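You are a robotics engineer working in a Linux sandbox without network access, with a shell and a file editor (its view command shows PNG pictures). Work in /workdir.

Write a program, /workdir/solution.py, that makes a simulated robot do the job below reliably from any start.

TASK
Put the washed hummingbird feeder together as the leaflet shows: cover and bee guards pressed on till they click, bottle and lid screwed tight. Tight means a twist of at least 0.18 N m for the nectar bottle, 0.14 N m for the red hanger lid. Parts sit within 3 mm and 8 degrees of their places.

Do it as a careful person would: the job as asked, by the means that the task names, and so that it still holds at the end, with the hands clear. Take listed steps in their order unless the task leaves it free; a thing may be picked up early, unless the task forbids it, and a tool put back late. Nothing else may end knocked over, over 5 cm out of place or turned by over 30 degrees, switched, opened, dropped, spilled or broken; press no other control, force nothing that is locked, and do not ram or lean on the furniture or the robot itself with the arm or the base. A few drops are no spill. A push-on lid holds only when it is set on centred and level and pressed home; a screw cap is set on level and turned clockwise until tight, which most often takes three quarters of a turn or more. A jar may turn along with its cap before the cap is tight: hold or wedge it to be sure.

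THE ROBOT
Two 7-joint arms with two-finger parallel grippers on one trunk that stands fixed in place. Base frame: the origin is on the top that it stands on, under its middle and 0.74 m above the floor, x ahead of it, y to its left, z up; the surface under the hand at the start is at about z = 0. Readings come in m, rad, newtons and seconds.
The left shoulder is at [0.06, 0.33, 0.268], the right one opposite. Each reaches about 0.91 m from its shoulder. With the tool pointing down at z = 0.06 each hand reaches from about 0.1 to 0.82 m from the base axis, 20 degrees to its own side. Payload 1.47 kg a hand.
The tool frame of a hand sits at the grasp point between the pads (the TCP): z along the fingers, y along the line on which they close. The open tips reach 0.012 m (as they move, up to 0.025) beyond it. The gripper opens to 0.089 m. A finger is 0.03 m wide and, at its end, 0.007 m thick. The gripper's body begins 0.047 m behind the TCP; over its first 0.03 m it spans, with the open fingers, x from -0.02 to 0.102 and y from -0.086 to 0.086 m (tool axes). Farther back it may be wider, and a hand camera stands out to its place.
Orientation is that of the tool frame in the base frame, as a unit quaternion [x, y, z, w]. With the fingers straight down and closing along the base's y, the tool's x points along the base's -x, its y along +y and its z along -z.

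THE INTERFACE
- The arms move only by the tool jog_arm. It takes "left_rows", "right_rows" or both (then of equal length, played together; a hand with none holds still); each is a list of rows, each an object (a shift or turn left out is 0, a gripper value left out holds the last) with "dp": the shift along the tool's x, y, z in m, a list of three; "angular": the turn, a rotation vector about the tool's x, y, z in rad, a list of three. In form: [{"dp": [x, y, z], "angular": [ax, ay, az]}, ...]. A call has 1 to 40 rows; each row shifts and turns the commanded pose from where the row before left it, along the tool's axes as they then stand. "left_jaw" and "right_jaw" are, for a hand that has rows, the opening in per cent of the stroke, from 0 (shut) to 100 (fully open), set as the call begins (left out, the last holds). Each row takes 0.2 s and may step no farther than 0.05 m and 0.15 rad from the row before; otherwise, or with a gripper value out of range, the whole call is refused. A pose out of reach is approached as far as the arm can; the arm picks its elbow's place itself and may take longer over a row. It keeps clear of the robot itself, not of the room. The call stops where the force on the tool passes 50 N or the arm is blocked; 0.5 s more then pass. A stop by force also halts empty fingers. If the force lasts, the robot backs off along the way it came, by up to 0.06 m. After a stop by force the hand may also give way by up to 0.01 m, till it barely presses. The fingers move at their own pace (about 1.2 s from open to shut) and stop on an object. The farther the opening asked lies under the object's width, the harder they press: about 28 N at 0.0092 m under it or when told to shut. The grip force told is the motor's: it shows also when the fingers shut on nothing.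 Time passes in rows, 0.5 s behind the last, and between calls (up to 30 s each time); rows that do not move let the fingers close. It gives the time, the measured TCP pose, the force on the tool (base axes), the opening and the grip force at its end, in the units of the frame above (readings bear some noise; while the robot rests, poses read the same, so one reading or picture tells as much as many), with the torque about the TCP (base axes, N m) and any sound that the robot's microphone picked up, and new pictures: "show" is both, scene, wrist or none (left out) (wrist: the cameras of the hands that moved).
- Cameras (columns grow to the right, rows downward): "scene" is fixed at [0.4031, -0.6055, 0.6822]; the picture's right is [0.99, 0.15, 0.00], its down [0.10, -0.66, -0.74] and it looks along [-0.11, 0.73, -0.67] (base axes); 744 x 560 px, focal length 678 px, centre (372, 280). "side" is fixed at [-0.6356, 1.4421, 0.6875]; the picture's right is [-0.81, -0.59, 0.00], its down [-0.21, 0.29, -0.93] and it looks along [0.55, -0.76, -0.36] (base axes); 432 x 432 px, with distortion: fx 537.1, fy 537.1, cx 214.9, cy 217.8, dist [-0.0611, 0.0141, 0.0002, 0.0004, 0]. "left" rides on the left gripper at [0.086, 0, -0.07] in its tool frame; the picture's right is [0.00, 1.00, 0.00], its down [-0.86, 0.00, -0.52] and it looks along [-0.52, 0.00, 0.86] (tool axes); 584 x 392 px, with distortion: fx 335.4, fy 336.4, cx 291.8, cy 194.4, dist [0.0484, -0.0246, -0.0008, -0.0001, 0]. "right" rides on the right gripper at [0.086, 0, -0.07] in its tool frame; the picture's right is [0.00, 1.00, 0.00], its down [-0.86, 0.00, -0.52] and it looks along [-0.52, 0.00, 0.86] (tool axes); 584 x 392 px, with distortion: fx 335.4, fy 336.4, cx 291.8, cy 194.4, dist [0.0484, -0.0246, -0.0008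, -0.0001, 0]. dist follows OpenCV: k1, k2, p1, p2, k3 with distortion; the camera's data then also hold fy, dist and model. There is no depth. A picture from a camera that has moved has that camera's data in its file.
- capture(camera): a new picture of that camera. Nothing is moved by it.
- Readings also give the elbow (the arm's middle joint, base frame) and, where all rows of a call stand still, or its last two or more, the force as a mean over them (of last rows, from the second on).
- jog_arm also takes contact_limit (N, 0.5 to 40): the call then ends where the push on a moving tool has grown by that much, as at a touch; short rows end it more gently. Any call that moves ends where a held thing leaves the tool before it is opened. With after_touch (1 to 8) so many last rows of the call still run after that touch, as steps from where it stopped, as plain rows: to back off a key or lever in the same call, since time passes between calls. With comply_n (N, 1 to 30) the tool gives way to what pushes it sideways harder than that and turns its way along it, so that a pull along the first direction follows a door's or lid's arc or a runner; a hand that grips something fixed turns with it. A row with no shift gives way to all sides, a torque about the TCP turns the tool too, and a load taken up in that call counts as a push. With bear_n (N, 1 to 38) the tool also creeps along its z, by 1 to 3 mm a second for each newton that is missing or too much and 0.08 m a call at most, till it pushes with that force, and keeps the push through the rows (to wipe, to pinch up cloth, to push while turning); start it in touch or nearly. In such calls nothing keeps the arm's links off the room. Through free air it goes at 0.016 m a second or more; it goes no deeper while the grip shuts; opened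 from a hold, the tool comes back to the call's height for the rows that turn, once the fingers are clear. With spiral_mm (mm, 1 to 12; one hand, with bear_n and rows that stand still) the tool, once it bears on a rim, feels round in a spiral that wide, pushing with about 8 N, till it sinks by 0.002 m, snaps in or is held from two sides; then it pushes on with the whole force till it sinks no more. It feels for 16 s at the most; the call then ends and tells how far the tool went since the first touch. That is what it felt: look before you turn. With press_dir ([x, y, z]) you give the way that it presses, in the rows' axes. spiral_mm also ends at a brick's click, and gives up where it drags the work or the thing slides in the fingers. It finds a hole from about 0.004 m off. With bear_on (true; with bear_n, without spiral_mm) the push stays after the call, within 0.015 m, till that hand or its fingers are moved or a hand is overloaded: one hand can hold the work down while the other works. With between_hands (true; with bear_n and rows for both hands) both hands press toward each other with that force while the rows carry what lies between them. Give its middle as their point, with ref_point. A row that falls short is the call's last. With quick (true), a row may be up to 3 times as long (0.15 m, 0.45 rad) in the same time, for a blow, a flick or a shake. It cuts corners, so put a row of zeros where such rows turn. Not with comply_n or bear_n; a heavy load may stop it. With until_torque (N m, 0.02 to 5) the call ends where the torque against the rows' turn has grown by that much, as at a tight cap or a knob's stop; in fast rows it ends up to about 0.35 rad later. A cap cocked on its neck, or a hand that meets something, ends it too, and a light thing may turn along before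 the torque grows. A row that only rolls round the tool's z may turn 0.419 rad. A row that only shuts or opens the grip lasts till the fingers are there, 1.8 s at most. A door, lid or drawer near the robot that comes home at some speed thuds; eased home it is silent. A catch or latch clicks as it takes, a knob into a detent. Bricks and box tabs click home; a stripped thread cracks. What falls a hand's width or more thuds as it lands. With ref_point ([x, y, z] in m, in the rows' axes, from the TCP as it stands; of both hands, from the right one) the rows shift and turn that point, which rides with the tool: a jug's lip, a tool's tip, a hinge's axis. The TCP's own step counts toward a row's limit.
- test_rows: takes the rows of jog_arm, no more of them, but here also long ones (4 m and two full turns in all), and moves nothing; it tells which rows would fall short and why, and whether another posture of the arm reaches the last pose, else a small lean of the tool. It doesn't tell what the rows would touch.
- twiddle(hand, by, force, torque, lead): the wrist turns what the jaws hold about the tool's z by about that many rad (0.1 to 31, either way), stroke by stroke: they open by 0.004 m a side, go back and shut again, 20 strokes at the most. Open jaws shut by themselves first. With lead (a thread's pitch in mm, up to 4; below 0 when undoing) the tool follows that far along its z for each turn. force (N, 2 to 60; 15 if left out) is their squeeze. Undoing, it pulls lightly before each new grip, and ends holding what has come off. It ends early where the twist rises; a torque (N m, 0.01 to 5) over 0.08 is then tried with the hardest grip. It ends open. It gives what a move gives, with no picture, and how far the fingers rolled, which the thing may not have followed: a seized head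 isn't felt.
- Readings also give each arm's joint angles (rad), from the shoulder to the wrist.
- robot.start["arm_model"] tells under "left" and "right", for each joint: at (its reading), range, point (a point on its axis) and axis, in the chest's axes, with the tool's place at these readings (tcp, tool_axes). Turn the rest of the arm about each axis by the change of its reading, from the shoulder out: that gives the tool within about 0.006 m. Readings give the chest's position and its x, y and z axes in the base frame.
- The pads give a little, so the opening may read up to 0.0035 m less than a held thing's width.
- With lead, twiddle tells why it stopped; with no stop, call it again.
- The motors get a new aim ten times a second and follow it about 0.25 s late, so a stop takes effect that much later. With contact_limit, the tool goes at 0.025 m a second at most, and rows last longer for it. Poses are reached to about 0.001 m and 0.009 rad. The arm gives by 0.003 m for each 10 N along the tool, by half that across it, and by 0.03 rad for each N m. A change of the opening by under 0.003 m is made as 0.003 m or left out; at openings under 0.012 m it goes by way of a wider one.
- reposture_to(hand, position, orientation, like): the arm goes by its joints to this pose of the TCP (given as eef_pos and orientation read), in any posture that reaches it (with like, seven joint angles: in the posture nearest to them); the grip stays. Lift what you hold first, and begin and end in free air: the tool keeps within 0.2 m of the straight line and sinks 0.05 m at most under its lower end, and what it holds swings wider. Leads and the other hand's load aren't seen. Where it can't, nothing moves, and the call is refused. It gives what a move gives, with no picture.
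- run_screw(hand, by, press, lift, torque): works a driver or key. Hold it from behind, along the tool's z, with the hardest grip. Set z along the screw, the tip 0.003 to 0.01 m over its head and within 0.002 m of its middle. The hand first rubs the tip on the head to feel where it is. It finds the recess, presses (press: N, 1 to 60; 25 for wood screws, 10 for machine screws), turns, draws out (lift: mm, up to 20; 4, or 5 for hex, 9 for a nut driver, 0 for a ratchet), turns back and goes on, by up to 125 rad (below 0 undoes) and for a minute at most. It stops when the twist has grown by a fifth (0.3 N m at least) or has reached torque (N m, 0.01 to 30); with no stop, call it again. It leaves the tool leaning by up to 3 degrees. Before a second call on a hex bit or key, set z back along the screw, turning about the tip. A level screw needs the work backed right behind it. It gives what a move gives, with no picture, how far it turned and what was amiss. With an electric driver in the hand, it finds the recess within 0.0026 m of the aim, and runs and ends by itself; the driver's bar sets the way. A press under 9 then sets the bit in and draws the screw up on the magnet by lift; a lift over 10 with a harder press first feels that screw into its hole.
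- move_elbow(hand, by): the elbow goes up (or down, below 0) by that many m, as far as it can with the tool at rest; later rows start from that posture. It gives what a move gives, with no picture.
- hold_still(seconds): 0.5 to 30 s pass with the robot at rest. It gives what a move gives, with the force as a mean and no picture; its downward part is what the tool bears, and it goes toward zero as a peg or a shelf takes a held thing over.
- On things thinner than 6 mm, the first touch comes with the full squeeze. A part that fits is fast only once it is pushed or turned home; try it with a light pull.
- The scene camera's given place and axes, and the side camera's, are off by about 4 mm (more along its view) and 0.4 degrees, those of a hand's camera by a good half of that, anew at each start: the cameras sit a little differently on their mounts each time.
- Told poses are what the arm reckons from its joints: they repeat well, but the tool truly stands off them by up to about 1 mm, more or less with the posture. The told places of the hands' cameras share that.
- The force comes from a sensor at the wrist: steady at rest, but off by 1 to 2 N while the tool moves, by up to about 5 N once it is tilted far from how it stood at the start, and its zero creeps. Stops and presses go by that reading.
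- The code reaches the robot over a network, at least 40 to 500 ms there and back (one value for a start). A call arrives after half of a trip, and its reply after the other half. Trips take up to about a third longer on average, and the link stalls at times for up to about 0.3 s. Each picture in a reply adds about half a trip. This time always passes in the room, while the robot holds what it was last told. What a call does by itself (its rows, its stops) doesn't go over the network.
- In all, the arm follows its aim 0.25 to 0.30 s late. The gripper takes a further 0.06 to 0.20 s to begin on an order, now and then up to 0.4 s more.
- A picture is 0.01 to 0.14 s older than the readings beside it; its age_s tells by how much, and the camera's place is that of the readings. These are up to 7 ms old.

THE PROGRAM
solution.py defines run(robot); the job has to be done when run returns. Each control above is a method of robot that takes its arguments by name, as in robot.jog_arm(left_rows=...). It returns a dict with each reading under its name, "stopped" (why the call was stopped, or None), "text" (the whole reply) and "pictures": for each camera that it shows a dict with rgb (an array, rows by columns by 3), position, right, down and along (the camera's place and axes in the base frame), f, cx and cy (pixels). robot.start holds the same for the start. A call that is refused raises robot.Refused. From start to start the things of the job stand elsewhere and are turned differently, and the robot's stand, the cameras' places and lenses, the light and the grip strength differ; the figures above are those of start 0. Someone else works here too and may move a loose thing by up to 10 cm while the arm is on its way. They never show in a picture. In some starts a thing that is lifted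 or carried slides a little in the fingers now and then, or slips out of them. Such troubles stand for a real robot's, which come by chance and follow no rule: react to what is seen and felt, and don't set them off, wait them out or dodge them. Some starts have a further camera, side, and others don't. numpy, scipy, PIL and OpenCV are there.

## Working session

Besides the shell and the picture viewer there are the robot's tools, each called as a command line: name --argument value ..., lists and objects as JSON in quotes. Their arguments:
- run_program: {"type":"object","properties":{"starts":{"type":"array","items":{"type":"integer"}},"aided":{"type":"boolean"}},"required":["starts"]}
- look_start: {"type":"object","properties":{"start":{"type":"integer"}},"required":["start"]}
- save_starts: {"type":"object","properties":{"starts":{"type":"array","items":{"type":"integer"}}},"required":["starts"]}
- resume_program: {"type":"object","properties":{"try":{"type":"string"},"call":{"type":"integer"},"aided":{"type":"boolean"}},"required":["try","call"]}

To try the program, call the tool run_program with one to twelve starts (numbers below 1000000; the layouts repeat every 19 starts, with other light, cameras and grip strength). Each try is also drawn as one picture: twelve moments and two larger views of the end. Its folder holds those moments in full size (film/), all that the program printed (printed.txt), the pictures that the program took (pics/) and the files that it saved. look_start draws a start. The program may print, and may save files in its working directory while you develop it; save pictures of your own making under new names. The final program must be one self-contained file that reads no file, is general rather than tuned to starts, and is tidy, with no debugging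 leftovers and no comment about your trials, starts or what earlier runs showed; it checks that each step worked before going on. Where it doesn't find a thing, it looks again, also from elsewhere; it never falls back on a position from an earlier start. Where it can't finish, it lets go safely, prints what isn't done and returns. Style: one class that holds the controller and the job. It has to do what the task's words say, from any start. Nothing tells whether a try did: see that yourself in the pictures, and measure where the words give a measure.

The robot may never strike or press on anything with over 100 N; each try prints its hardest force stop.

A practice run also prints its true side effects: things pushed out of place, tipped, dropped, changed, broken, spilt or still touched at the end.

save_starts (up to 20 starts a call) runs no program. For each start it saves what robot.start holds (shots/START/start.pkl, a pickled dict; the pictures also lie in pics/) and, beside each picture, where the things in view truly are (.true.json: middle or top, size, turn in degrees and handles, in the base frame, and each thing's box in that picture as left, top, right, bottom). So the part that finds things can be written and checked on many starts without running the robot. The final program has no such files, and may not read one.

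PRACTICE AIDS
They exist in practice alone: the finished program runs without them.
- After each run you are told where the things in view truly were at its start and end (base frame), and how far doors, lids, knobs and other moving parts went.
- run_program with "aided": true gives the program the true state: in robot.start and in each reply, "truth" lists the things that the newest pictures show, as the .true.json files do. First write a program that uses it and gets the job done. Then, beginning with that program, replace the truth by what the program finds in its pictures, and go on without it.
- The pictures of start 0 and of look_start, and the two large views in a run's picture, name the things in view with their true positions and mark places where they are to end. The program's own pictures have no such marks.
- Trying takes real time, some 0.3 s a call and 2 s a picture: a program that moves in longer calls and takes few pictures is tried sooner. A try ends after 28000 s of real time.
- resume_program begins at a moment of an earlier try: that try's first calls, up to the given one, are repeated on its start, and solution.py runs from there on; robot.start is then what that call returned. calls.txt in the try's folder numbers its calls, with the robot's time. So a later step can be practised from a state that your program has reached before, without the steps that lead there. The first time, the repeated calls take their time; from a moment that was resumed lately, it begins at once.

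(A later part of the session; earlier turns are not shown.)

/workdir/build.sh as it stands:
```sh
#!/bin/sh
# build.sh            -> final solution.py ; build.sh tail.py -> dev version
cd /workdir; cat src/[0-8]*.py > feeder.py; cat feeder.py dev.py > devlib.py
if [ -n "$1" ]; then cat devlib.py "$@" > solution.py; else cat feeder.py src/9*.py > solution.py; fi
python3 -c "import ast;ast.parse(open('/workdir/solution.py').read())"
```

run_program --starts '[611,613,619,620,621,622,623,624,625,626,631,632]' --aided true

```text
start 611: the program ran to its end; ended at 773 s after 401 calls; force stops 0; side effects: none; picture: runs/052_start611/film.png
truly, at the start (base frame, m): nectar basin middle [0.431, 0.287, 0.015], turned 86.0 degrees; green perch ring middle [0.27, 0.513, 0.006], turned 36.0 degrees; white feeder flower middle [0.519, 0.517, 0.006], turned 127.0 degrees; white feeder flower middle [0.48, 0.172, 0.006], turned -147.0 degrees; white feeder flower middle [0.451, 0.582, 0.006], turned -87.0 degrees; white feeder flower middle [0.319, 0.258, 0.006], turned 36.0 degrees; black seal ring middle [0.181, -0.021, 0.003], turned 117.0 degrees; red basin cover middle [0.34, 0.058, 0.016], turned -169.0 degrees; yellow bee guard middle [0.573, 0.359, 0.007], turned -121.0 degrees; yellow bee guard middle [0.418, 0.428, 0.007], turned 22.0 degrees; yellow bee guard middle [0.229, 0.174, 0.007], turned 148.0 degrees; yellow bee guard middle [0.187, -0.165, 0.007], turned -117.0 degrees; nectar bottle middle [0.522, 0.018, 0.028], turned -108.0 degrees; red hanger lid middle [0.358, -0.137, 0.018], turned -118.0 degrees; leaflet middle [0.723, 0.318, 0.133], turned -88.0 degrees
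truly, at the end (base frame, m): nectar basin middle [0.479, 0.282, 0.015], turned 71.0 degrees; green perch ring middle [0.479, 0.283, 0.01], turned 20.0 degrees; white feeder flower middle [0.441, 0.297, 0.04], turned -164.0 degrees; white feeder flower middle [0.494, 0.32, 0.04], turned 176.0 degrees; white feeder flower middle [0.465, 0.244, 0.04], turned 178.0 degrees; white feeder flower middle [0.518, 0.268, 0.04], turned 15.0 degrees; black seal ring middle [0.48, 0.283, 0.037], turned 69.0 degrees; red basin cover middle [0.479, 0.282, 0.038], turned -156.0 degrees; yellow bee guard middle [0.494, 0.321, 0.053], turned -171.0 degrees; yellow bee guard middle [0.518, 0.268, 0.053], turned 91.0 degrees; yellow bee guard middle [0.441, 0.297, 0.053], turned -143.0 degrees; yellow bee guard middle [0.465, 0.244, 0.053], turned -48.0 degrees; nectar bottle middle [0.479, 0.282, 0.096], turned -147.0 degrees; red hanger lid middle [0.479, 0.282, 0.16], turned -119.0 degrees
The feeder is put together.

start 613: the program ran to its end; ended at 997 s after 523 calls; force stops 0; side effects: none; picture: runs/052_start613/film.png
truly, at the start (base frame, m): nectar basin middle [0.344, 0.062, 0.015], turned 15.0 degrees; green perch ring middle [0.291, 0.26, 0.006], turned -78.0 degrees; white feeder flower middle [0.435, 0.485, 0.006], turned 21.0 degrees; white feeder flower middle [0.476, -0.05, 0.006], turned 33.0 degrees; white feeder flower middle [0.565, 0.153, 0.006], turned 150.0 degrees; white feeder flower middle [0.562, -0.126, 0.006], turned 32.0 degrees; black seal ring middle [0.235, -0.192, 0.003], turned 6.0 degrees; red basin cover middle [0.376, -0.101, 0.016], turned -89.0 degrees; yellow bee guard middle [0.377, -0.235, 0.007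], turned -51.0 degrees; yellow bee guard middle [0.492, 0.207, 0.007], turned 87.0 degrees; yellow bee guard middle [0.273, -0.332, 0.007], turned -17.0 degrees; yellow bee guard middle [0.465, -0.001, 0.007], turned -160.0 degrees; nectar bottle middle [0.064, -0.145, 0.028], turned 75.0 degrees; red hanger lid middle [0.443, -0.229, 0.018], turned -32.0 degrees; leaflet middle [0.712, 0.108, 0.133], turned -92.0 degrees
truly, at the end (base frame, m): nectar basin middle [0.379, 0.041, 0.015], turned 4.0 degrees; green perch ring middle [0.379, 0.042, 0.01], turned -90.0 degrees; white feeder flower middle [0.35, 0.012, 0.04], turned 45.0 degrees; white feeder flower middle [0.408, 0.012, 0.04], turned 63.0 degrees; white feeder flower middle [0.408, 0.07, 0.04], turned -171.0 degrees; white feeder flower middle [0.349, 0.07, 0.04], turned 99.0 degrees; black seal ring middle [0.378, 0.041, 0.037], turned 19.0 degrees; red basin cover middle [0.379, 0.041, 0.038], turned -90.0 degrees; yellow bee guard middle [0.35, 0.07, 0.053], turned -80.0 degrees; yellow bee guard middle [0.408, 0.07, 0.053], turned -29.0 degrees; yellow bee guard middle [0.35, 0.012, 0.053], turned 126.0 degrees; yellow bee guard middle [0.408, 0.012, 0.053], turned 96.0 degrees; nectar bottle middle [0.379, 0.041, 0.096], turned -79.0 degrees; red hanger lid middle [0.379, 0.041, 0.16], turned -37.0 degrees
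Setback in placing flower 4 of 4: the flower has slid in the fingers
Setback in placing guard 2 of 4: the guard has moved
Setback in placing guard 2 of 4: the guard is no longer where it was
Setback in placing guard 4 of 4: the guard slipped out of the left hand
The feeder is put together.

start 619: the program ran to its end; ended at 1116 s after 480 calls; force stops 0; side effects: none; picture: runs/052_start619/film.png
truly, at the start (base frame, m): nectar basin middle [0.237, 0.156, 0.015], turned 47.0 degrees; green perch ring middle [0.334, 0.407, 0.006], turned -2.0 degrees; white feeder flower middle [0.508, 0.419, 0.006], turned -103.0 degrees; white feeder flower middle [0.415, 0.106, 0.006], turned -26.0 degrees; white feeder flower middle [0.459, 0.309, 0.006], turned -72.0 degrees; white feeder flower middle [0.521, 0.336, 0.006], turned 124.0 degrees; black seal ring middle [0.382, -0.167, 0.003], turned 34.0 degrees; red basin cover middle [0.272, -0.055, 0.016], turned -172.0 degrees; yellow bee guard middle [0.521, 0.139, 0.007], turned -148.0 degrees; yellow bee guard middle [0.477, 0.155, 0.007], turned -24.0 degrees; yellow bee guard middle [0.484, -0.012, 0.007], turned -136.0 degrees; yellow bee guard middle [0.147, -0.052, 0.007], turned 163.0 degrees; nectar bottle middle [0.227, -0.204, 0.028], turned -126.0 degrees; red hanger lid middle [0.496, -0.107, 0.018], turned -142.0 degrees; leaflet middle [0.669, 0.204, 0.133], turned -93.0 degrees
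truly, at the end (base frame, m): nectar basin middle [0.243, 0.191, 0.015], turned 49.0 degrees; green perch ring middle [0.243, 0.191, 0.01], turned 2.0 degrees; white feeder flower middle [0.214, 0.162, 0.04], turned -136.0 degrees; white feeder flower middle [0.271, 0.162, 0.04], turned -82.0 degrees; white feeder flower middle [0.272, 0.219, 0.04], turned -99.0 degrees; white feeder flower middle [0.214, 0.22, 0.04], turned 62.0 degrees; black seal ring middle [0.242, 0.191, 0.037], turned -16.0 degrees; red basin cover middle [0.243, 0.191, 0.038], turned 180.0 degrees; yellow bee guard middle [0.214, 0.22, 0.053], turned -77.0 degrees; yellow bee guard middle [0.272, 0.22, 0.053], turned -118.0 degrees; yellow bee guard middle [0.214, 0.162, 0.053], turned 128.0 degrees; yellow bee guard middle [0.271, 0.162, 0.053], turned 71.0 degrees; nectar bottle middle [0.243, 0.191, 0.096], turned -96.0 degrees; red hanger lid middle [0.243, 0.191, 0.16], turned -145.0 degrees
The feeder is put together.

start 620: the program ran to its end; ended at 1093 s after 500 calls; force stops 0; side effects: none; picture: runs/052_start620/film.png
truly, at the start (base frame, m): nectar basin middle [0.387, 0.323, 0.015], turned -172.0 degrees; green perch ring middle [0.14, 0.492, 0.006], turned 78.0 degrees; white feeder flower middle [0.439, 0.517, 0.006], turned 22.0 degrees; white feeder flower middle [0.394, 0.574, 0.006], turned 121.0 degrees; white feeder flower middle [0.461, 0.462, 0.006], turned -167.0 degrees; white feeder flower middle [0.338, 0.208, 0.006], turned -151.0 degrees; black seal ring middle [0.082, -0.046, 0.003], turned 142.0 degrees; red basin cover middle [0.272, 0.074, 0.016], turned -106.0 degrees; yellow bee guard middle [0.291, 0.305, 0.007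], turned 122.0 degrees; yellow bee guard middle [0.204, 0.235, 0.007], turned 59.0 degrees; yellow bee guard middle [0.487, 0.287, 0.007], turned -120.0 degrees; yellow bee guard middle [0.45, 0.05, 0.007], turned 177.0 degrees; nectar bottle middle [0.463, -0.066, 0.028], turned -135.0 degrees; red hanger lid middle [0.218, -0.173, 0.018], turned -148.0 degrees; leaflet middle [0.653, 0.289, 0.133], turned -97.0 degrees
truly, at the end (base frame, m): nectar basin middle [0.44, 0.363, 0.015], turned -179.0 degrees; green perch ring middle [0.44, 0.364, 0.01], turned 70.0 degrees; white feeder flower middle [0.422, 0.4, 0.04], turned -65.0 degrees; white feeder flower middle [0.457, 0.326, 0.04], turned -173.0 degrees; white feeder flower middle [0.477, 0.381, 0.04], turned 170.0 degrees; white feeder flower middle [0.403, 0.346, 0.04], turned -83.0 degrees; black seal ring middle [0.439, 0.363, 0.037], turned 88.0 degrees; red basin cover middle [0.44, 0.363, 0.038], turned -110.0 degrees; yellow bee guard middle [0.477, 0.381, 0.053], turned 28.0 degrees; yellow bee guard middle [0.403, 0.346, 0.053], turned 84.0 degrees; yellow bee guard middle [0.422, 0.4, 0.053], turned -49.0 degrees; yellow bee guard middle [0.457, 0.326, 0.053], turned 82.0 degrees; nectar bottle middle [0.44, 0.363, 0.096], turned -1.0 degrees; red hanger lid middle [0.44, 0.363, 0.16], turned -148.0 degrees; red cartridge middle [0.4, -0.875, 0.032], turned -90.0 degrees
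Setback in placing perch 1 of 1: the perch has moved
Setback in placing guard 1 of 4: the guard has slid in the fingers
The feeder is put together.

start 621: the program ran to its end; ended at 1203 s after 549 calls; force stops 0; side effects: none; picture: runs/052_start621/film.png
truly, at the start (base frame, m): nectar basin middle [0.477, 0.044, 0.015], turned -93.0 degrees; green perch ring middle [0.221, -0.13, 0.006], turned -144.0 degrees; white feeder flower middle [0.104, 0.157, 0.006], turned -171.0 degrees; white feeder flower middle [0.229, 0.138, 0.006], turned -63.0 degrees; white feeder flower middle [0.404, -0.07, 0.006], turned 38.0 degrees; white feeder flower middle [0.21, 0.214, 0.006], turned -180.0 degrees; black seal ring middle [0.751, -0.011, 0.003], turned -76.0 degrees; red basin cover middle [0.637, 0.002, 0.016], turned 11.0 degrees; yellow bee guard middle [0.835, 0.117, 0.007], turned 45.0 degrees; yellow bee guard middle [0.515, -0.157, 0.007], turned -18.0 degrees; yellow bee guard middle [0.836, 0.016, 0.007], turned -130.0 degrees; yellow bee guard middle [0.693, 0.141, 0.007], turned -61.0 degrees; nectar bottle middle [0.559, -0.218, 0.028], turned -5.0 degrees; red hanger lid middle [0.699, -0.19, 0.018], turned -34.0 degrees; leaflet middle [0.519, 0.335, 0.133], turned -4.0 degrees
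truly, at the end (base frame, m): nectar basin middle [0.514, 0.071, 0.015], turned -103.0 degrees; green perch ring middle [0.515, 0.071, 0.01], turned -155.0 degrees; white feeder flower middle [0.5, 0.033, 0.04], turned -148.0 degrees; white feeder flower middle [0.527, 0.109, 0.04], turned -1.0 degrees; white feeder flower middle [0.552, 0.057, 0.04], turned 53.0 degrees; white feeder flower middle [0.475, 0.085, 0.04], turned -164.0 degrees; black seal ring middle [0.513, 0.07, 0.037], turned -127.0 degrees; red basin cover middle [0.514, 0.071, 0.038], turned 26.0 degrees; yellow bee guard middle [0.475, 0.084, 0.053], turned 55.0 degrees; yellow bee guard middle [0.552, 0.057, 0.053], turned 52.0 degrees; yellow bee guard middle [0.5, 0.032, 0.053], turned -103.0 degrees; yellow bee guard middle [0.527, 0.109, 0.053], turned -5.0 degrees; nectar bottle middle [0.514, 0.071, 0.096], turned -62.0 degrees; red hanger lid middle [0.514, 0.071, 0.16], turned -32.0 degrees; leaflet middle [0.519, 0.335, 0.133], turned -4.0 degrees
Setback in placing guard 3 of 4: the guard slipped out of the left hand
The feeder is put together.

start 622: the program ran to its end; ended at 979 s after 474 calls; force stops 0; side effects: none; picture: runs/052_start622/film.png
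truly, at the start (base frame, m): nectar basin middle [0.368, 0.025, 0.015], turned 95.0 degrees; green perch ring middle [0.162, -0.103, 0.006], turned 87.0 degrees; white feeder flower middle [0.073, 0.212, 0.006], turned -167.0 degrees; white feeder flower middle [0.151, 0.042, 0.006], turned -170.0 degrees; white feeder flower middle [0.274, 0.161, 0.006], turned 135.0 degrees; white feeder flower middle [0.408, 0.205, 0.006], turned 166.0 degrees; black seal ring middle [0.764, -0.18, 0.003], turned 123.0 degrees; red basin cover middle [0.598, -0.063, 0.016], turned -53.0 degrees; yellow bee guard middle [0.228, 0.143, 0.007], turned 5.0 degrees; yellow bee guard middle [0.654, 0.105, 0.007], turned 3.0 degrees; yellow bee guard middle [0.239, 0.033, 0.007], turned -99.0 degrees; yellow bee guard middle [0.525, 0.191, 0.007], turned -33.0 degrees; nectar bottle middle [0.532, 0.088, 0.028], turned 166.0 degrees; red hanger lid middle [0.643, 0.179, 0.018], turned 2.0 degrees; leaflet middle [0.424, 0.363, 0.133], turned 1.0 degrees
truly, at the end (base frame, m): nectar basin middle [0.401, 0.002, 0.015], turned 86.0 degrees; green perch ring middle [0.401, 0.003, 0.01], turned 82.0 degrees; white feeder flower middle [0.368, -0.022, 0.04], turned -107.0 degrees; white feeder flower middle [0.376, 0.035, 0.04], turned -125.0 degrees; white feeder flower middle [0.425, -0.03, 0.04], turned -160.0 degrees; white feeder flower middle [0.433, 0.028, 0.04], turned 73.0 degrees; black seal ring middle [0.4, 0.003, 0.037], turned 94.0 degrees; red basin cover middle [0.401, 0.002, 0.038], turned -98.0 degrees; yellow bee guard middle [0.433, 0.027, 0.053], turned -92.0 degrees; yellow bee guard middle [0.368, -0.022, 0.053], turned -94.0 degrees; yellow bee guard middle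 [0.426, -0.03, 0.053], turned 162.0 degrees; yellow bee guard middle [0.376, 0.035, 0.053], turned -85.0 degrees; nectar bottle middle [0.401, 0.002, 0.096], turned 168.0 degrees; red hanger lid middle [0.401, 0.002, 0.16], turned -33.0 degrees; leaflet middle [0.424, 0.363, 0.133], turned 1.0 degrees
Setback in placing perch 1 of 1: the perch is out of reach
Setback in placing cover 1 of 1: the cover has moved
Setback in placing cover 1 of 1: the cover is no longer where it was
Setback in placing seal 1 of 1: the fingers did not get hold of the seal
Setback in placing lid 1 of 1: the lid has slid in the fingers
The feeder is put together.

start 623: the program ran to its end; ended at 1086 s after 504 calls; force stops 0; side effects: none; picture: runs/052_start623/film.png
truly, at the start (base frame, m): nectar basin middle [0.55, -0.01, 0.015], turned 180.0 degrees; green perch ring middle [0.82, 0.063, 0.006], turned 75.0 degrees; white feeder flower middle [0.667, -0.019, 0.006], turned 127.0 degrees; white feeder flower middle [0.665, 0.041, 0.006], turned 48.0 degrees; white feeder flower middle [0.82, -0.164, 0.006], turned -107.0 degrees; white feeder flower middle [0.438, 0.02, 0.006], turned 51.0 degrees; black seal ring middle [0.136, -0.071, 0.003], turned -11.0 degrees; red basin cover middle [0.355, 0.228, 0.016], turned -142.0 degrees; yellow bee guard middle [0.657, 0.105, 0.007], turned 35.0 degrees; yellow bee guard middle [0.454, 0.068, 0.007], turned 128.0 degrees; yellow bee guard middle [0.356, 0.035, 0.007], turned -127.0 degrees; yellow bee guard middle [0.446, -0.047, 0.007], turned -80.0 degrees; nectar bottle middle [0.473, -0.154, 0.028], turned 28.0 degrees; red hanger lid middle [0.279, 0.068, 0.018], turned -170.0 degrees; leaflet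 middle [0.654, -0.366, 0.133], turned 175.0 degrees
truly, at the end (base frame, m): nectar basin middle [0.585, 0.006, 0.015], turned 178.0 degrees; green perch ring middle [0.586, 0.006, 0.01], turned 68.0 degrees; white feeder flower middle [0.623, 0.021, 0.04], turned 165.0 degrees; white feeder flower middle [0.547, -0.008, 0.04], turned 20.0 degrees; white feeder flower middle [0.6, -0.032, 0.04], turned -34.0 degrees; white feeder flower middle [0.571, 0.044, 0.04], turned 3.0 degrees; black seal ring middle [0.585, 0.006, 0.037], turned -39.0 degrees; red basin cover middle [0.585, 0.006, 0.038], turned -114.0 degrees; yellow bee guard middle [0.547, -0.008, 0.053], turned -35.0 degrees; yellow bee guard middle [0.571, 0.045, 0.053], turned -147.0 degrees; yellow bee guard middle [0.6, -0.032, 0.053], turned -48.0 degrees; yellow bee guard middle [0.624, 0.021, 0.053], turned -76.0 degrees; nectar bottle middle [0.585, 0.006, 0.096], turned -67.0 degrees; red hanger lid middle [0.585, 0.006, 0.16], turned -172.0 degrees; leaflet middle [0.654, -0.366, 0.133], turned 175.0 degrees
Setback in placing perch 1 of 1: the perch has moved
Setback in placing perch 1 of 1: the perch slipped out of the left hand
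Setback in placing perch 1 of 1: the perch slipped out of the left hand
Setback in placing flower 4 of 4: the flower has slid in the fingers
The feeder is put together.

start 624: the program ran to its end; ended at 1027 s after 459 calls; force stops 0; side effects: none; picture: runs/052_start624/film.png
truly, at the start (base frame, m): nectar basin middle [0.293, 0.364, 0.015], turned -86.0 degrees; green perch ring middle [0.265, 0.573, 0.006], turned 173.0 degrees; white feeder flower middle [0.397, 0.512, 0.006], turned 171.0 degrees; white feeder flower middle [0.431, 0.456, 0.006], turned -96.0 degrees; white feeder flower middle [0.403, 0.213, 0.006], turned -16.0 degrees; white feeder flower middle [0.516, 0.251, 0.006], turned 70.0 degrees; black seal ring middle [0.151, 0.025, 0.003], turned -13.0 degrees; red basin cover middle [0.195, 0.151, 0.016], turned 49.0 degrees; yellow bee guard middle [0.471, 0.273, 0.007], turned -175.0 degrees; yellow bee guard middle [0.439, -0.009, 0.007], turned -179.0 degrees; yellow bee guard middle [0.415, 0.141, 0.007], turned 65.0 degrees; yellow bee guard middle [0.33, 0.041, 0.007], turned 158.0 degrees; nectar bottle middle [0.413, -0.09, 0.028], turned 18.0 degrees; red hanger lid middle [0.479, 0.103, 0.018], turned -110.0 degrees; leaflet middle [0.683, 0.304, 0.133], turned -90.0 degrees
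truly, at the end (base frame, m): nectar basin middle [0.417, 0.343, 0.015], turned -87.0 degrees; green perch ring middle [0.417, 0.342, 0.01], turned 171.0 degrees; white feeder flower middle [0.442, 0.31, 0.04], turned -125.0 degrees; white feeder flower middle [0.45, 0.367, 0.04], turned -143.0 degrees; white feeder flower middle [0.392, 0.376, 0.04], turned 55.0 degrees; white feeder flower middle [0.385, 0.318, 0.04], turned 145.0 degrees; black seal ring middle [0.418, 0.342, 0.037], turned -121.0 degrees; red basin cover middle [0.417, 0.343, 0.038], turned 82.0 degrees; yellow bee guard middle [0.45, 0.368, 0.053], turned 87.0 degrees; yellow bee guard middle [0.442, 0.31, 0.053], turned 84.0 degrees; yellow bee guard middle [0.392, 0.375, 0.053], turned 146.0 degrees; yellow bee guard middle [0.384, 0.318, 0.053], turned 62.0 degrees; nectar bottle middle [0.417, 0.343, 0.096], turned -7.0 degrees; red hanger lid middle [0.417, 0.343, 0.16], turned -110.0 degrees
Setback in placing seal 1 of 1: the seal slipped out of the left hand
The feeder is put together.

start 625: the program ran to its end; ended at 884 s after 419 calls; force stops 0; side effects: none; picture: runs/052_start625/film.png
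truly, at the start (base frame, m): nectar basin middle [0.227, 0.031, 0.015], turned -168.0 degrees; green perch ring middle [0.262, 0.259, 0.006], turned -6.0 degrees; white feeder flower middle [0.548, 0.277, 0.006], turned 155.0 degrees; white feeder flower middle [0.393, 0.343, 0.006], turned -56.0 degrees; white feeder flower middle [0.455, 0.249, 0.006], turned 97.0 degrees; white feeder flower middle [0.364, 0.129, 0.006], turned 0.0 degrees; black seal ring middle [0.393, -0.397, 0.003], turned -85.0 degrees; red basin cover middle [0.194, -0.176, 0.016], turned -110.0 degrees; yellow bee guard middle [0.441, 0.062, 0.007], turned -115.0 degrees; yellow bee guard middle [0.342, 0.008, 0.007], turned -111.0 degrees; yellow bee guard middle [0.544, 0.179, 0.007], turned 90.0 degrees; yellow bee guard middle [0.562, -0.112, 0.007], turned 149.0 degrees; nectar bottle middle [0.493, -0.26, 0.028], turned -29.0 degrees; red hanger lid middle [0.278, -0.336, 0.018], turned -21.0 degrees; leaflet middle [0.709, 0.094, 0.133], turned -85.0 degrees
truly, at the end (base frame, m): nectar basin middle [0.247, 0.021, 0.015], turned -174.0 degrees; green perch ring middle [0.247, 0.022, 0.01], turned -12.0 degrees; white feeder flower middle [0.269, -0.014, 0.04], turned -129.0 degrees; white feeder flower middle [0.212, -0.001, 0.04], turned -149.0 degrees; white feeder flower middle [0.225, 0.055, 0.04], turned 157.0 degrees; white feeder flower middle [0.281, 0.042, 0.04], turned 33.0 degrees; black seal ring middle [0.248, 0.021, 0.037], turned -146.0 degrees; red basin cover middle [0.247, 0.021, 0.038], turned -103.0 degrees; yellow bee guard middle [0.225, 0.055, 0.053], turned -36.0 degrees; yellow bee guard middle [0.281, 0.042, 0.053], turned -67.0 degrees; yellow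 bee guard middle [0.212, -0.001, 0.053], turned 168.0 degrees; yellow bee guard middle [0.269, -0.014, 0.053], turned 113.0 degrees; nectar bottle middle [0.247, 0.021, 0.096], turned -45.0 degrees; red hanger lid middle [0.247, 0.021, 0.16], turned -36.0 degrees
Setback in placing flower 4 of 4: the flower has slid in the fingers
The feeder is put together.

start 626: the program ran to its end; ended at 866 s after 435 calls; force stops 0; side effects: none; picture: runs/052_start626/film.png
truly, at the start (base frame, m): nectar basin middle [0.287, 0.285, 0.015], turned -115.0 degrees; green perch ring middle [0.509, 0.361, 0.006], turned -124.0 degrees; white feeder flower middle [0.337, -0.013, 0.006], turned 19.0 degrees; white feeder flower middle [0.252, 0.042, 0.006], turned 19.0 degrees; white feeder flower middle [0.541, 0.088, 0.006], turned 141.0 degrees; white feeder flower middle [0.512, -0.073, 0.006], turned -86.0 degrees; black seal ring middle [0.336, -0.137, 0.003], turned 178.0 degrees; red basin cover middle [0.235, -0.162, 0.016], turned -1.0 degrees; yellow bee guard middle [0.455, 0.206, 0.007], turned 49.0 degrees; yellow bee guard middle [0.367, -0.322, 0.007], turned -80.0 degrees; yellow bee guard middle [0.465, -0.082, 0.007], turned 9.0 degrees; yellow bee guard middle [0.084, -0.245, 0.007], turned -125.0 degrees; nectar bottle middle [0.45, -0.206, 0.028], turned 10.0 degrees; red hanger lid middle [0.468, -0.346, 0.018], turned -109.0 degrees; leaflet middle [0.719, 0.0, 0.133], turned -90.0 degrees
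truly, at the end (base frame, m): nectar basin middle [0.348, 0.204, 0.015], turned -116.0 degrees; green perch ring middle [0.348, 0.204, 0.01], turned -126.0 degrees; white feeder flower middle [0.342, 0.244, 0.04], turned 99.0 degrees; white feeder flower middle [0.389, 0.211, 0.04], turned 46.0 degrees; white feeder flower middle [0.308, 0.197, 0.04], turned 46.0 degrees; white feeder flower middle [0.355, 0.163, 0.04], turned -8.0 degrees; black seal ring middle [0.349, 0.204, 0.037], turned 130.0 degrees; red basin cover middle [0.348, 0.204, 0.038], turned -35.0 degrees; yellow bee guard middle [0.389, 0.211, 0.053], turned -46.0 degrees; yellow bee guard middle [0.355, 0.163, 0.053], turned -87.0 degrees; yellow bee guard middle [0.341, 0.244, 0.053], turned -86.0 degrees; yellow bee guard middle [0.308, 0.197, 0.053], turned -176.0 degrees; nectar bottle middle [0.348, 0.204, 0.096], turned -9.0 degrees; red hanger lid middle [0.348, 0.204, 0.16], turned -110.0 degrees
The feeder is put together.

start 631: the program ran to its end; ended at 1016 s after 497 calls; force stops 0; side effects: none; picture: runs/052_start631/film.png
truly, at the start (base frame, m): nectar basin middle [0.596, -0.001, 0.015], turned 108.0 degrees; green perch ring middle [0.314, -0.174, 0.006], turned -141.0 degrees; white feeder flower middle [0.545, 0.134, 0.006], turned 114.0 degrees; white feeder flower middle [0.405, 0.099, 0.006], turned 175.0 degrees; white feeder flower middle [0.161, 0.039, 0.006], turned -53.0 degrees; white feeder flower middle [0.45, 0.016, 0.006], turned -84.0 degrees; black seal ring middle [0.691, 0.12, 0.003], turned 23.0 degrees; red basin cover middle [0.82, -0.113, 0.016], turned 114.0 degrees; yellow bee guard middle [0.72, 0.061, 0.007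], turned 23.0 degrees; yellow bee guard middle [0.701, 0.196, 0.007], turned 1.0 degrees; yellow bee guard middle [0.507, 0.229, 0.007], turned 10.0 degrees; yellow bee guard middle [0.488, 0.188, 0.007], turned 65.0 degrees; nectar bottle middle [0.787, -0.275, 0.028], turned 31.0 degrees; red hanger lid middle [0.861, 0.08, 0.018], turned -97.0 degrees; leaflet middle [0.508, 0.378, 0.133], turned -2.0 degrees
truly, at the end (base frame, m): nectar basin middle [0.629, -0.014, 0.015], turned 92.0 degrees; green perch ring middle [0.628, -0.014, 0.01], turned -161.0 degrees; white feeder flower middle [0.647, 0.023, 0.04], turned 171.0 degrees; white feeder flower middle [0.592, 0.005, 0.04], turned -134.0 degrees; white feeder flower middle [0.61, -0.05, 0.04], turned -81.0 degrees; white feeder flower middle [0.665, -0.032, 0.04], turned -171.0 degrees; black seal ring middle [0.629, -0.013, 0.037], turned -51.0 degrees; red basin cover middle [0.629, -0.014, 0.038], turned 109.0 degrees; yellow bee guard middle [0.666, -0.032, 0.053], turned 74.0 degrees; yellow bee guard middle [0.592, 0.005, 0.053], turned 63.0 degrees; yellow bee guard middle [0.611, -0.05, 0.053], turned -107.0 degrees; yellow bee guard middle [0.647, 0.023, 0.053], turned -24.0 degrees; nectar bottle middle [0.629, -0.014, 0.096], turned 73.0 degrees; red hanger lid middle [0.629, -0.014, 0.16], turned -104.0 degrees; leaflet middle [0.508, 0.378, 0.133], turned -2.0 degrees
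Setback in placing flower 3 of 4: the flower has slid in the fingers
The feeder is put together.

start 632: the program ran to its end; ended at 905 s after 432 calls; force stops 0; side effects: none; picture: runs/052_start632/film.png
truly, at the start (base frame, m): nectar basin middle [0.344, 0.062, 0.015], turned 15.0 degrees; green perch ring middle [0.291, 0.26, 0.006], turned -78.0 degrees; white feeder flower middle [0.435, 0.485, 0.006], turned 21.0 degrees; white feeder flower middle [0.476, -0.05, 0.006], turned 33.0 degrees; white feeder flower middle [0.565, 0.154, 0.006], turned 150.0 degrees; white feeder flower middle [0.562, -0.125, 0.006], turned 32.0 degrees; black seal ring middle [0.235, -0.192, 0.003], turned 6.0 degrees; red basin cover middle [0.376, -0.101, 0.016], turned -89.0 degrees; yellow bee guard middle [0.377, -0.235, 0.007], turned -51.0 degrees; yellow bee guard middle [0.492, 0.207, 0.007], turned 87.0 degrees; yellow bee guard middle [0.273, -0.332, 0.007], turned -17.0 degrees; yellow bee guard middle [0.465, -0.001, 0.007], turned -160.0 degrees; nectar bottle middle [0.064, -0.145, 0.028], turned 75.0 degrees; red hanger lid middle [0.443, -0.229, 0.018], turned -32.0 degrees; leaflet middle [0.712, 0.108, 0.133], turned -92.0 degrees
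truly, at the end (base frame, m): nectar basin middle [0.378, 0.035, 0.015], turned 6.0 degrees; green perch ring middle [0.377, 0.035, 0.01], turned -85.0 degrees; white feeder flower middle [0.349, 0.004, 0.04], turned 84.0 degrees; white feeder flower middle [0.408, 0.007, 0.04], turned 102.0 degrees; white feeder flower middle [0.405, 0.065, 0.04], turned 83.0 degrees; white feeder flower middle [0.347, 0.062, 0.04], turned 101.0 degrees; black seal ring middle [0.377, 0.035, 0.037], turned -45.0 degrees; red basin cover middle [0.378, 0.035, 0.038], turned -88.0 degrees; yellow bee guard middle [0.347, 0.062, 0.053], turned -139.0 degrees; yellow bee guard middle [0.405, 0.065, 0.053], turned -16.0 degrees; yellow bee guard middle [0.35, 0.004, 0.053], turned -118.0 degrees; yellow bee guard middle [0.408, 0.007, 0.053], turned 98.0 degrees; nectar bottle middle [0.378, 0.035, 0.096], turned -98.0 degrees; red hanger lid middle [0.378, 0.035, 0.16], turned -37.0 degrees
The feeder is put together.
```

```bash
cd /workdir && cp final_050.py solution.py
```

```text
(no output)
```

```bash
cd /workdir && ./build.sh && awk 'length>120' solution.py | wc -l && diff solution.py final_050.py; wc -l solution.py; python3 -m pyflakes solution.py 2>&1 | head
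```

```text
0
244,247d243
< # The cover's ports are to line up with the perch's spokes. It is set on this
< # much ahead of them, since tightening the bottle drags it round a little.
< COVER_LEAD = 5 * DEGREE
< 
1561c1557
<             yaws = own + (COVER_LEAD if part.kind == "cover" else np.pi / 4 - across) + np.arange(4) * np.pi / 2
---
>             yaws = own + (np.pi / 4 - across) * (part.kind == "seal") + np.arange(4) * np.pi / 2
1924 solution.py
python3.13: No module named pyflakes
```

```bash
cd /workdir && sed -n 1540,1580p solution.py; cp solution.py final_053.py; cp -r src src_053
```

```text
    def find_feeder(self):
        """Look for the feeder, which is not where it was."""
        anchor = self.anchor()
        anchor.trust = 0.0
        if not self.search(lambda: anchor.trust > 0.3, anchor.pose[0]):
            raise Setback("the feeder is not to be seen")

    def seat(self, port=None):
        """The middle of the feeder, or of one of its ports, on the table's level."""
        return placed(self.feeder(), [0, 0, 0] if port is None else PORTS[port] * [1, 1, 0])

    def taken(self, kind, port):
        return any(apart(part.pose[0], self.seat(port)) < 0.01 for part in self.fitted(kind))

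    def settings(self, part, port):
        """Tool poses that hold a part upright over its seat, on the table's level, with room for the fingers."""
        own = azimuth(self.feeder()[1][:, 0])
        across = azimuth(inverse(part.in_hand)[1][:, 1]) - np.pi / 2
        if port is not None:
            yaws = own + port * np.pi / 2 - across + np.array([0, np.pi])
        elif part.kind in ("cover", "seal"):
            yaws = own + (COVER_LEAD if part.kind == "cover" else np.pi / 4 - across) + np.arange(4) * np.pi / 2
        else:
            yaws = np.arange(0, 360, 15) * DEGREE
        return [chained((self.seat(port), turn(yaw * UP)), inverse(part.in_hand)) for yaw in yaws]

    def bring(self, part, port):
        """Carry a held part to its seat on the feeder and line it up just above."""
        hand, seat, shown = self.holder(part), SEATS[part.kind], False
        feeder = [other for other in self.parts if other.fitted]
        for _ in range(7):
            # The camera looks almost level past the bottle; it sees the feeder only from farther back.
            back = 0.065 * (part.kind == "bottle" and not shown)
            options = [(0, hand, [(tool[0] + seat.over * UP - back * level(azimuth(tool[1][:, 2])), tool[1]),
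                                  raised(tool, seat.entry), raised(tool, seat.stop)])
                       for tool in self.settings(part, port)]
            plan = self.choose(self.plans(options, seat.open, feeder))
            if plan is None:
                raise Setback(f"the {hand} hand cannot bring the {part.kind} to its place")
            if shown and is_close(self.tool(hand), plan.poses[0], 0.008, 0.15):
                return self.align(hand, raised(plan.poses[1], 0.004))
```

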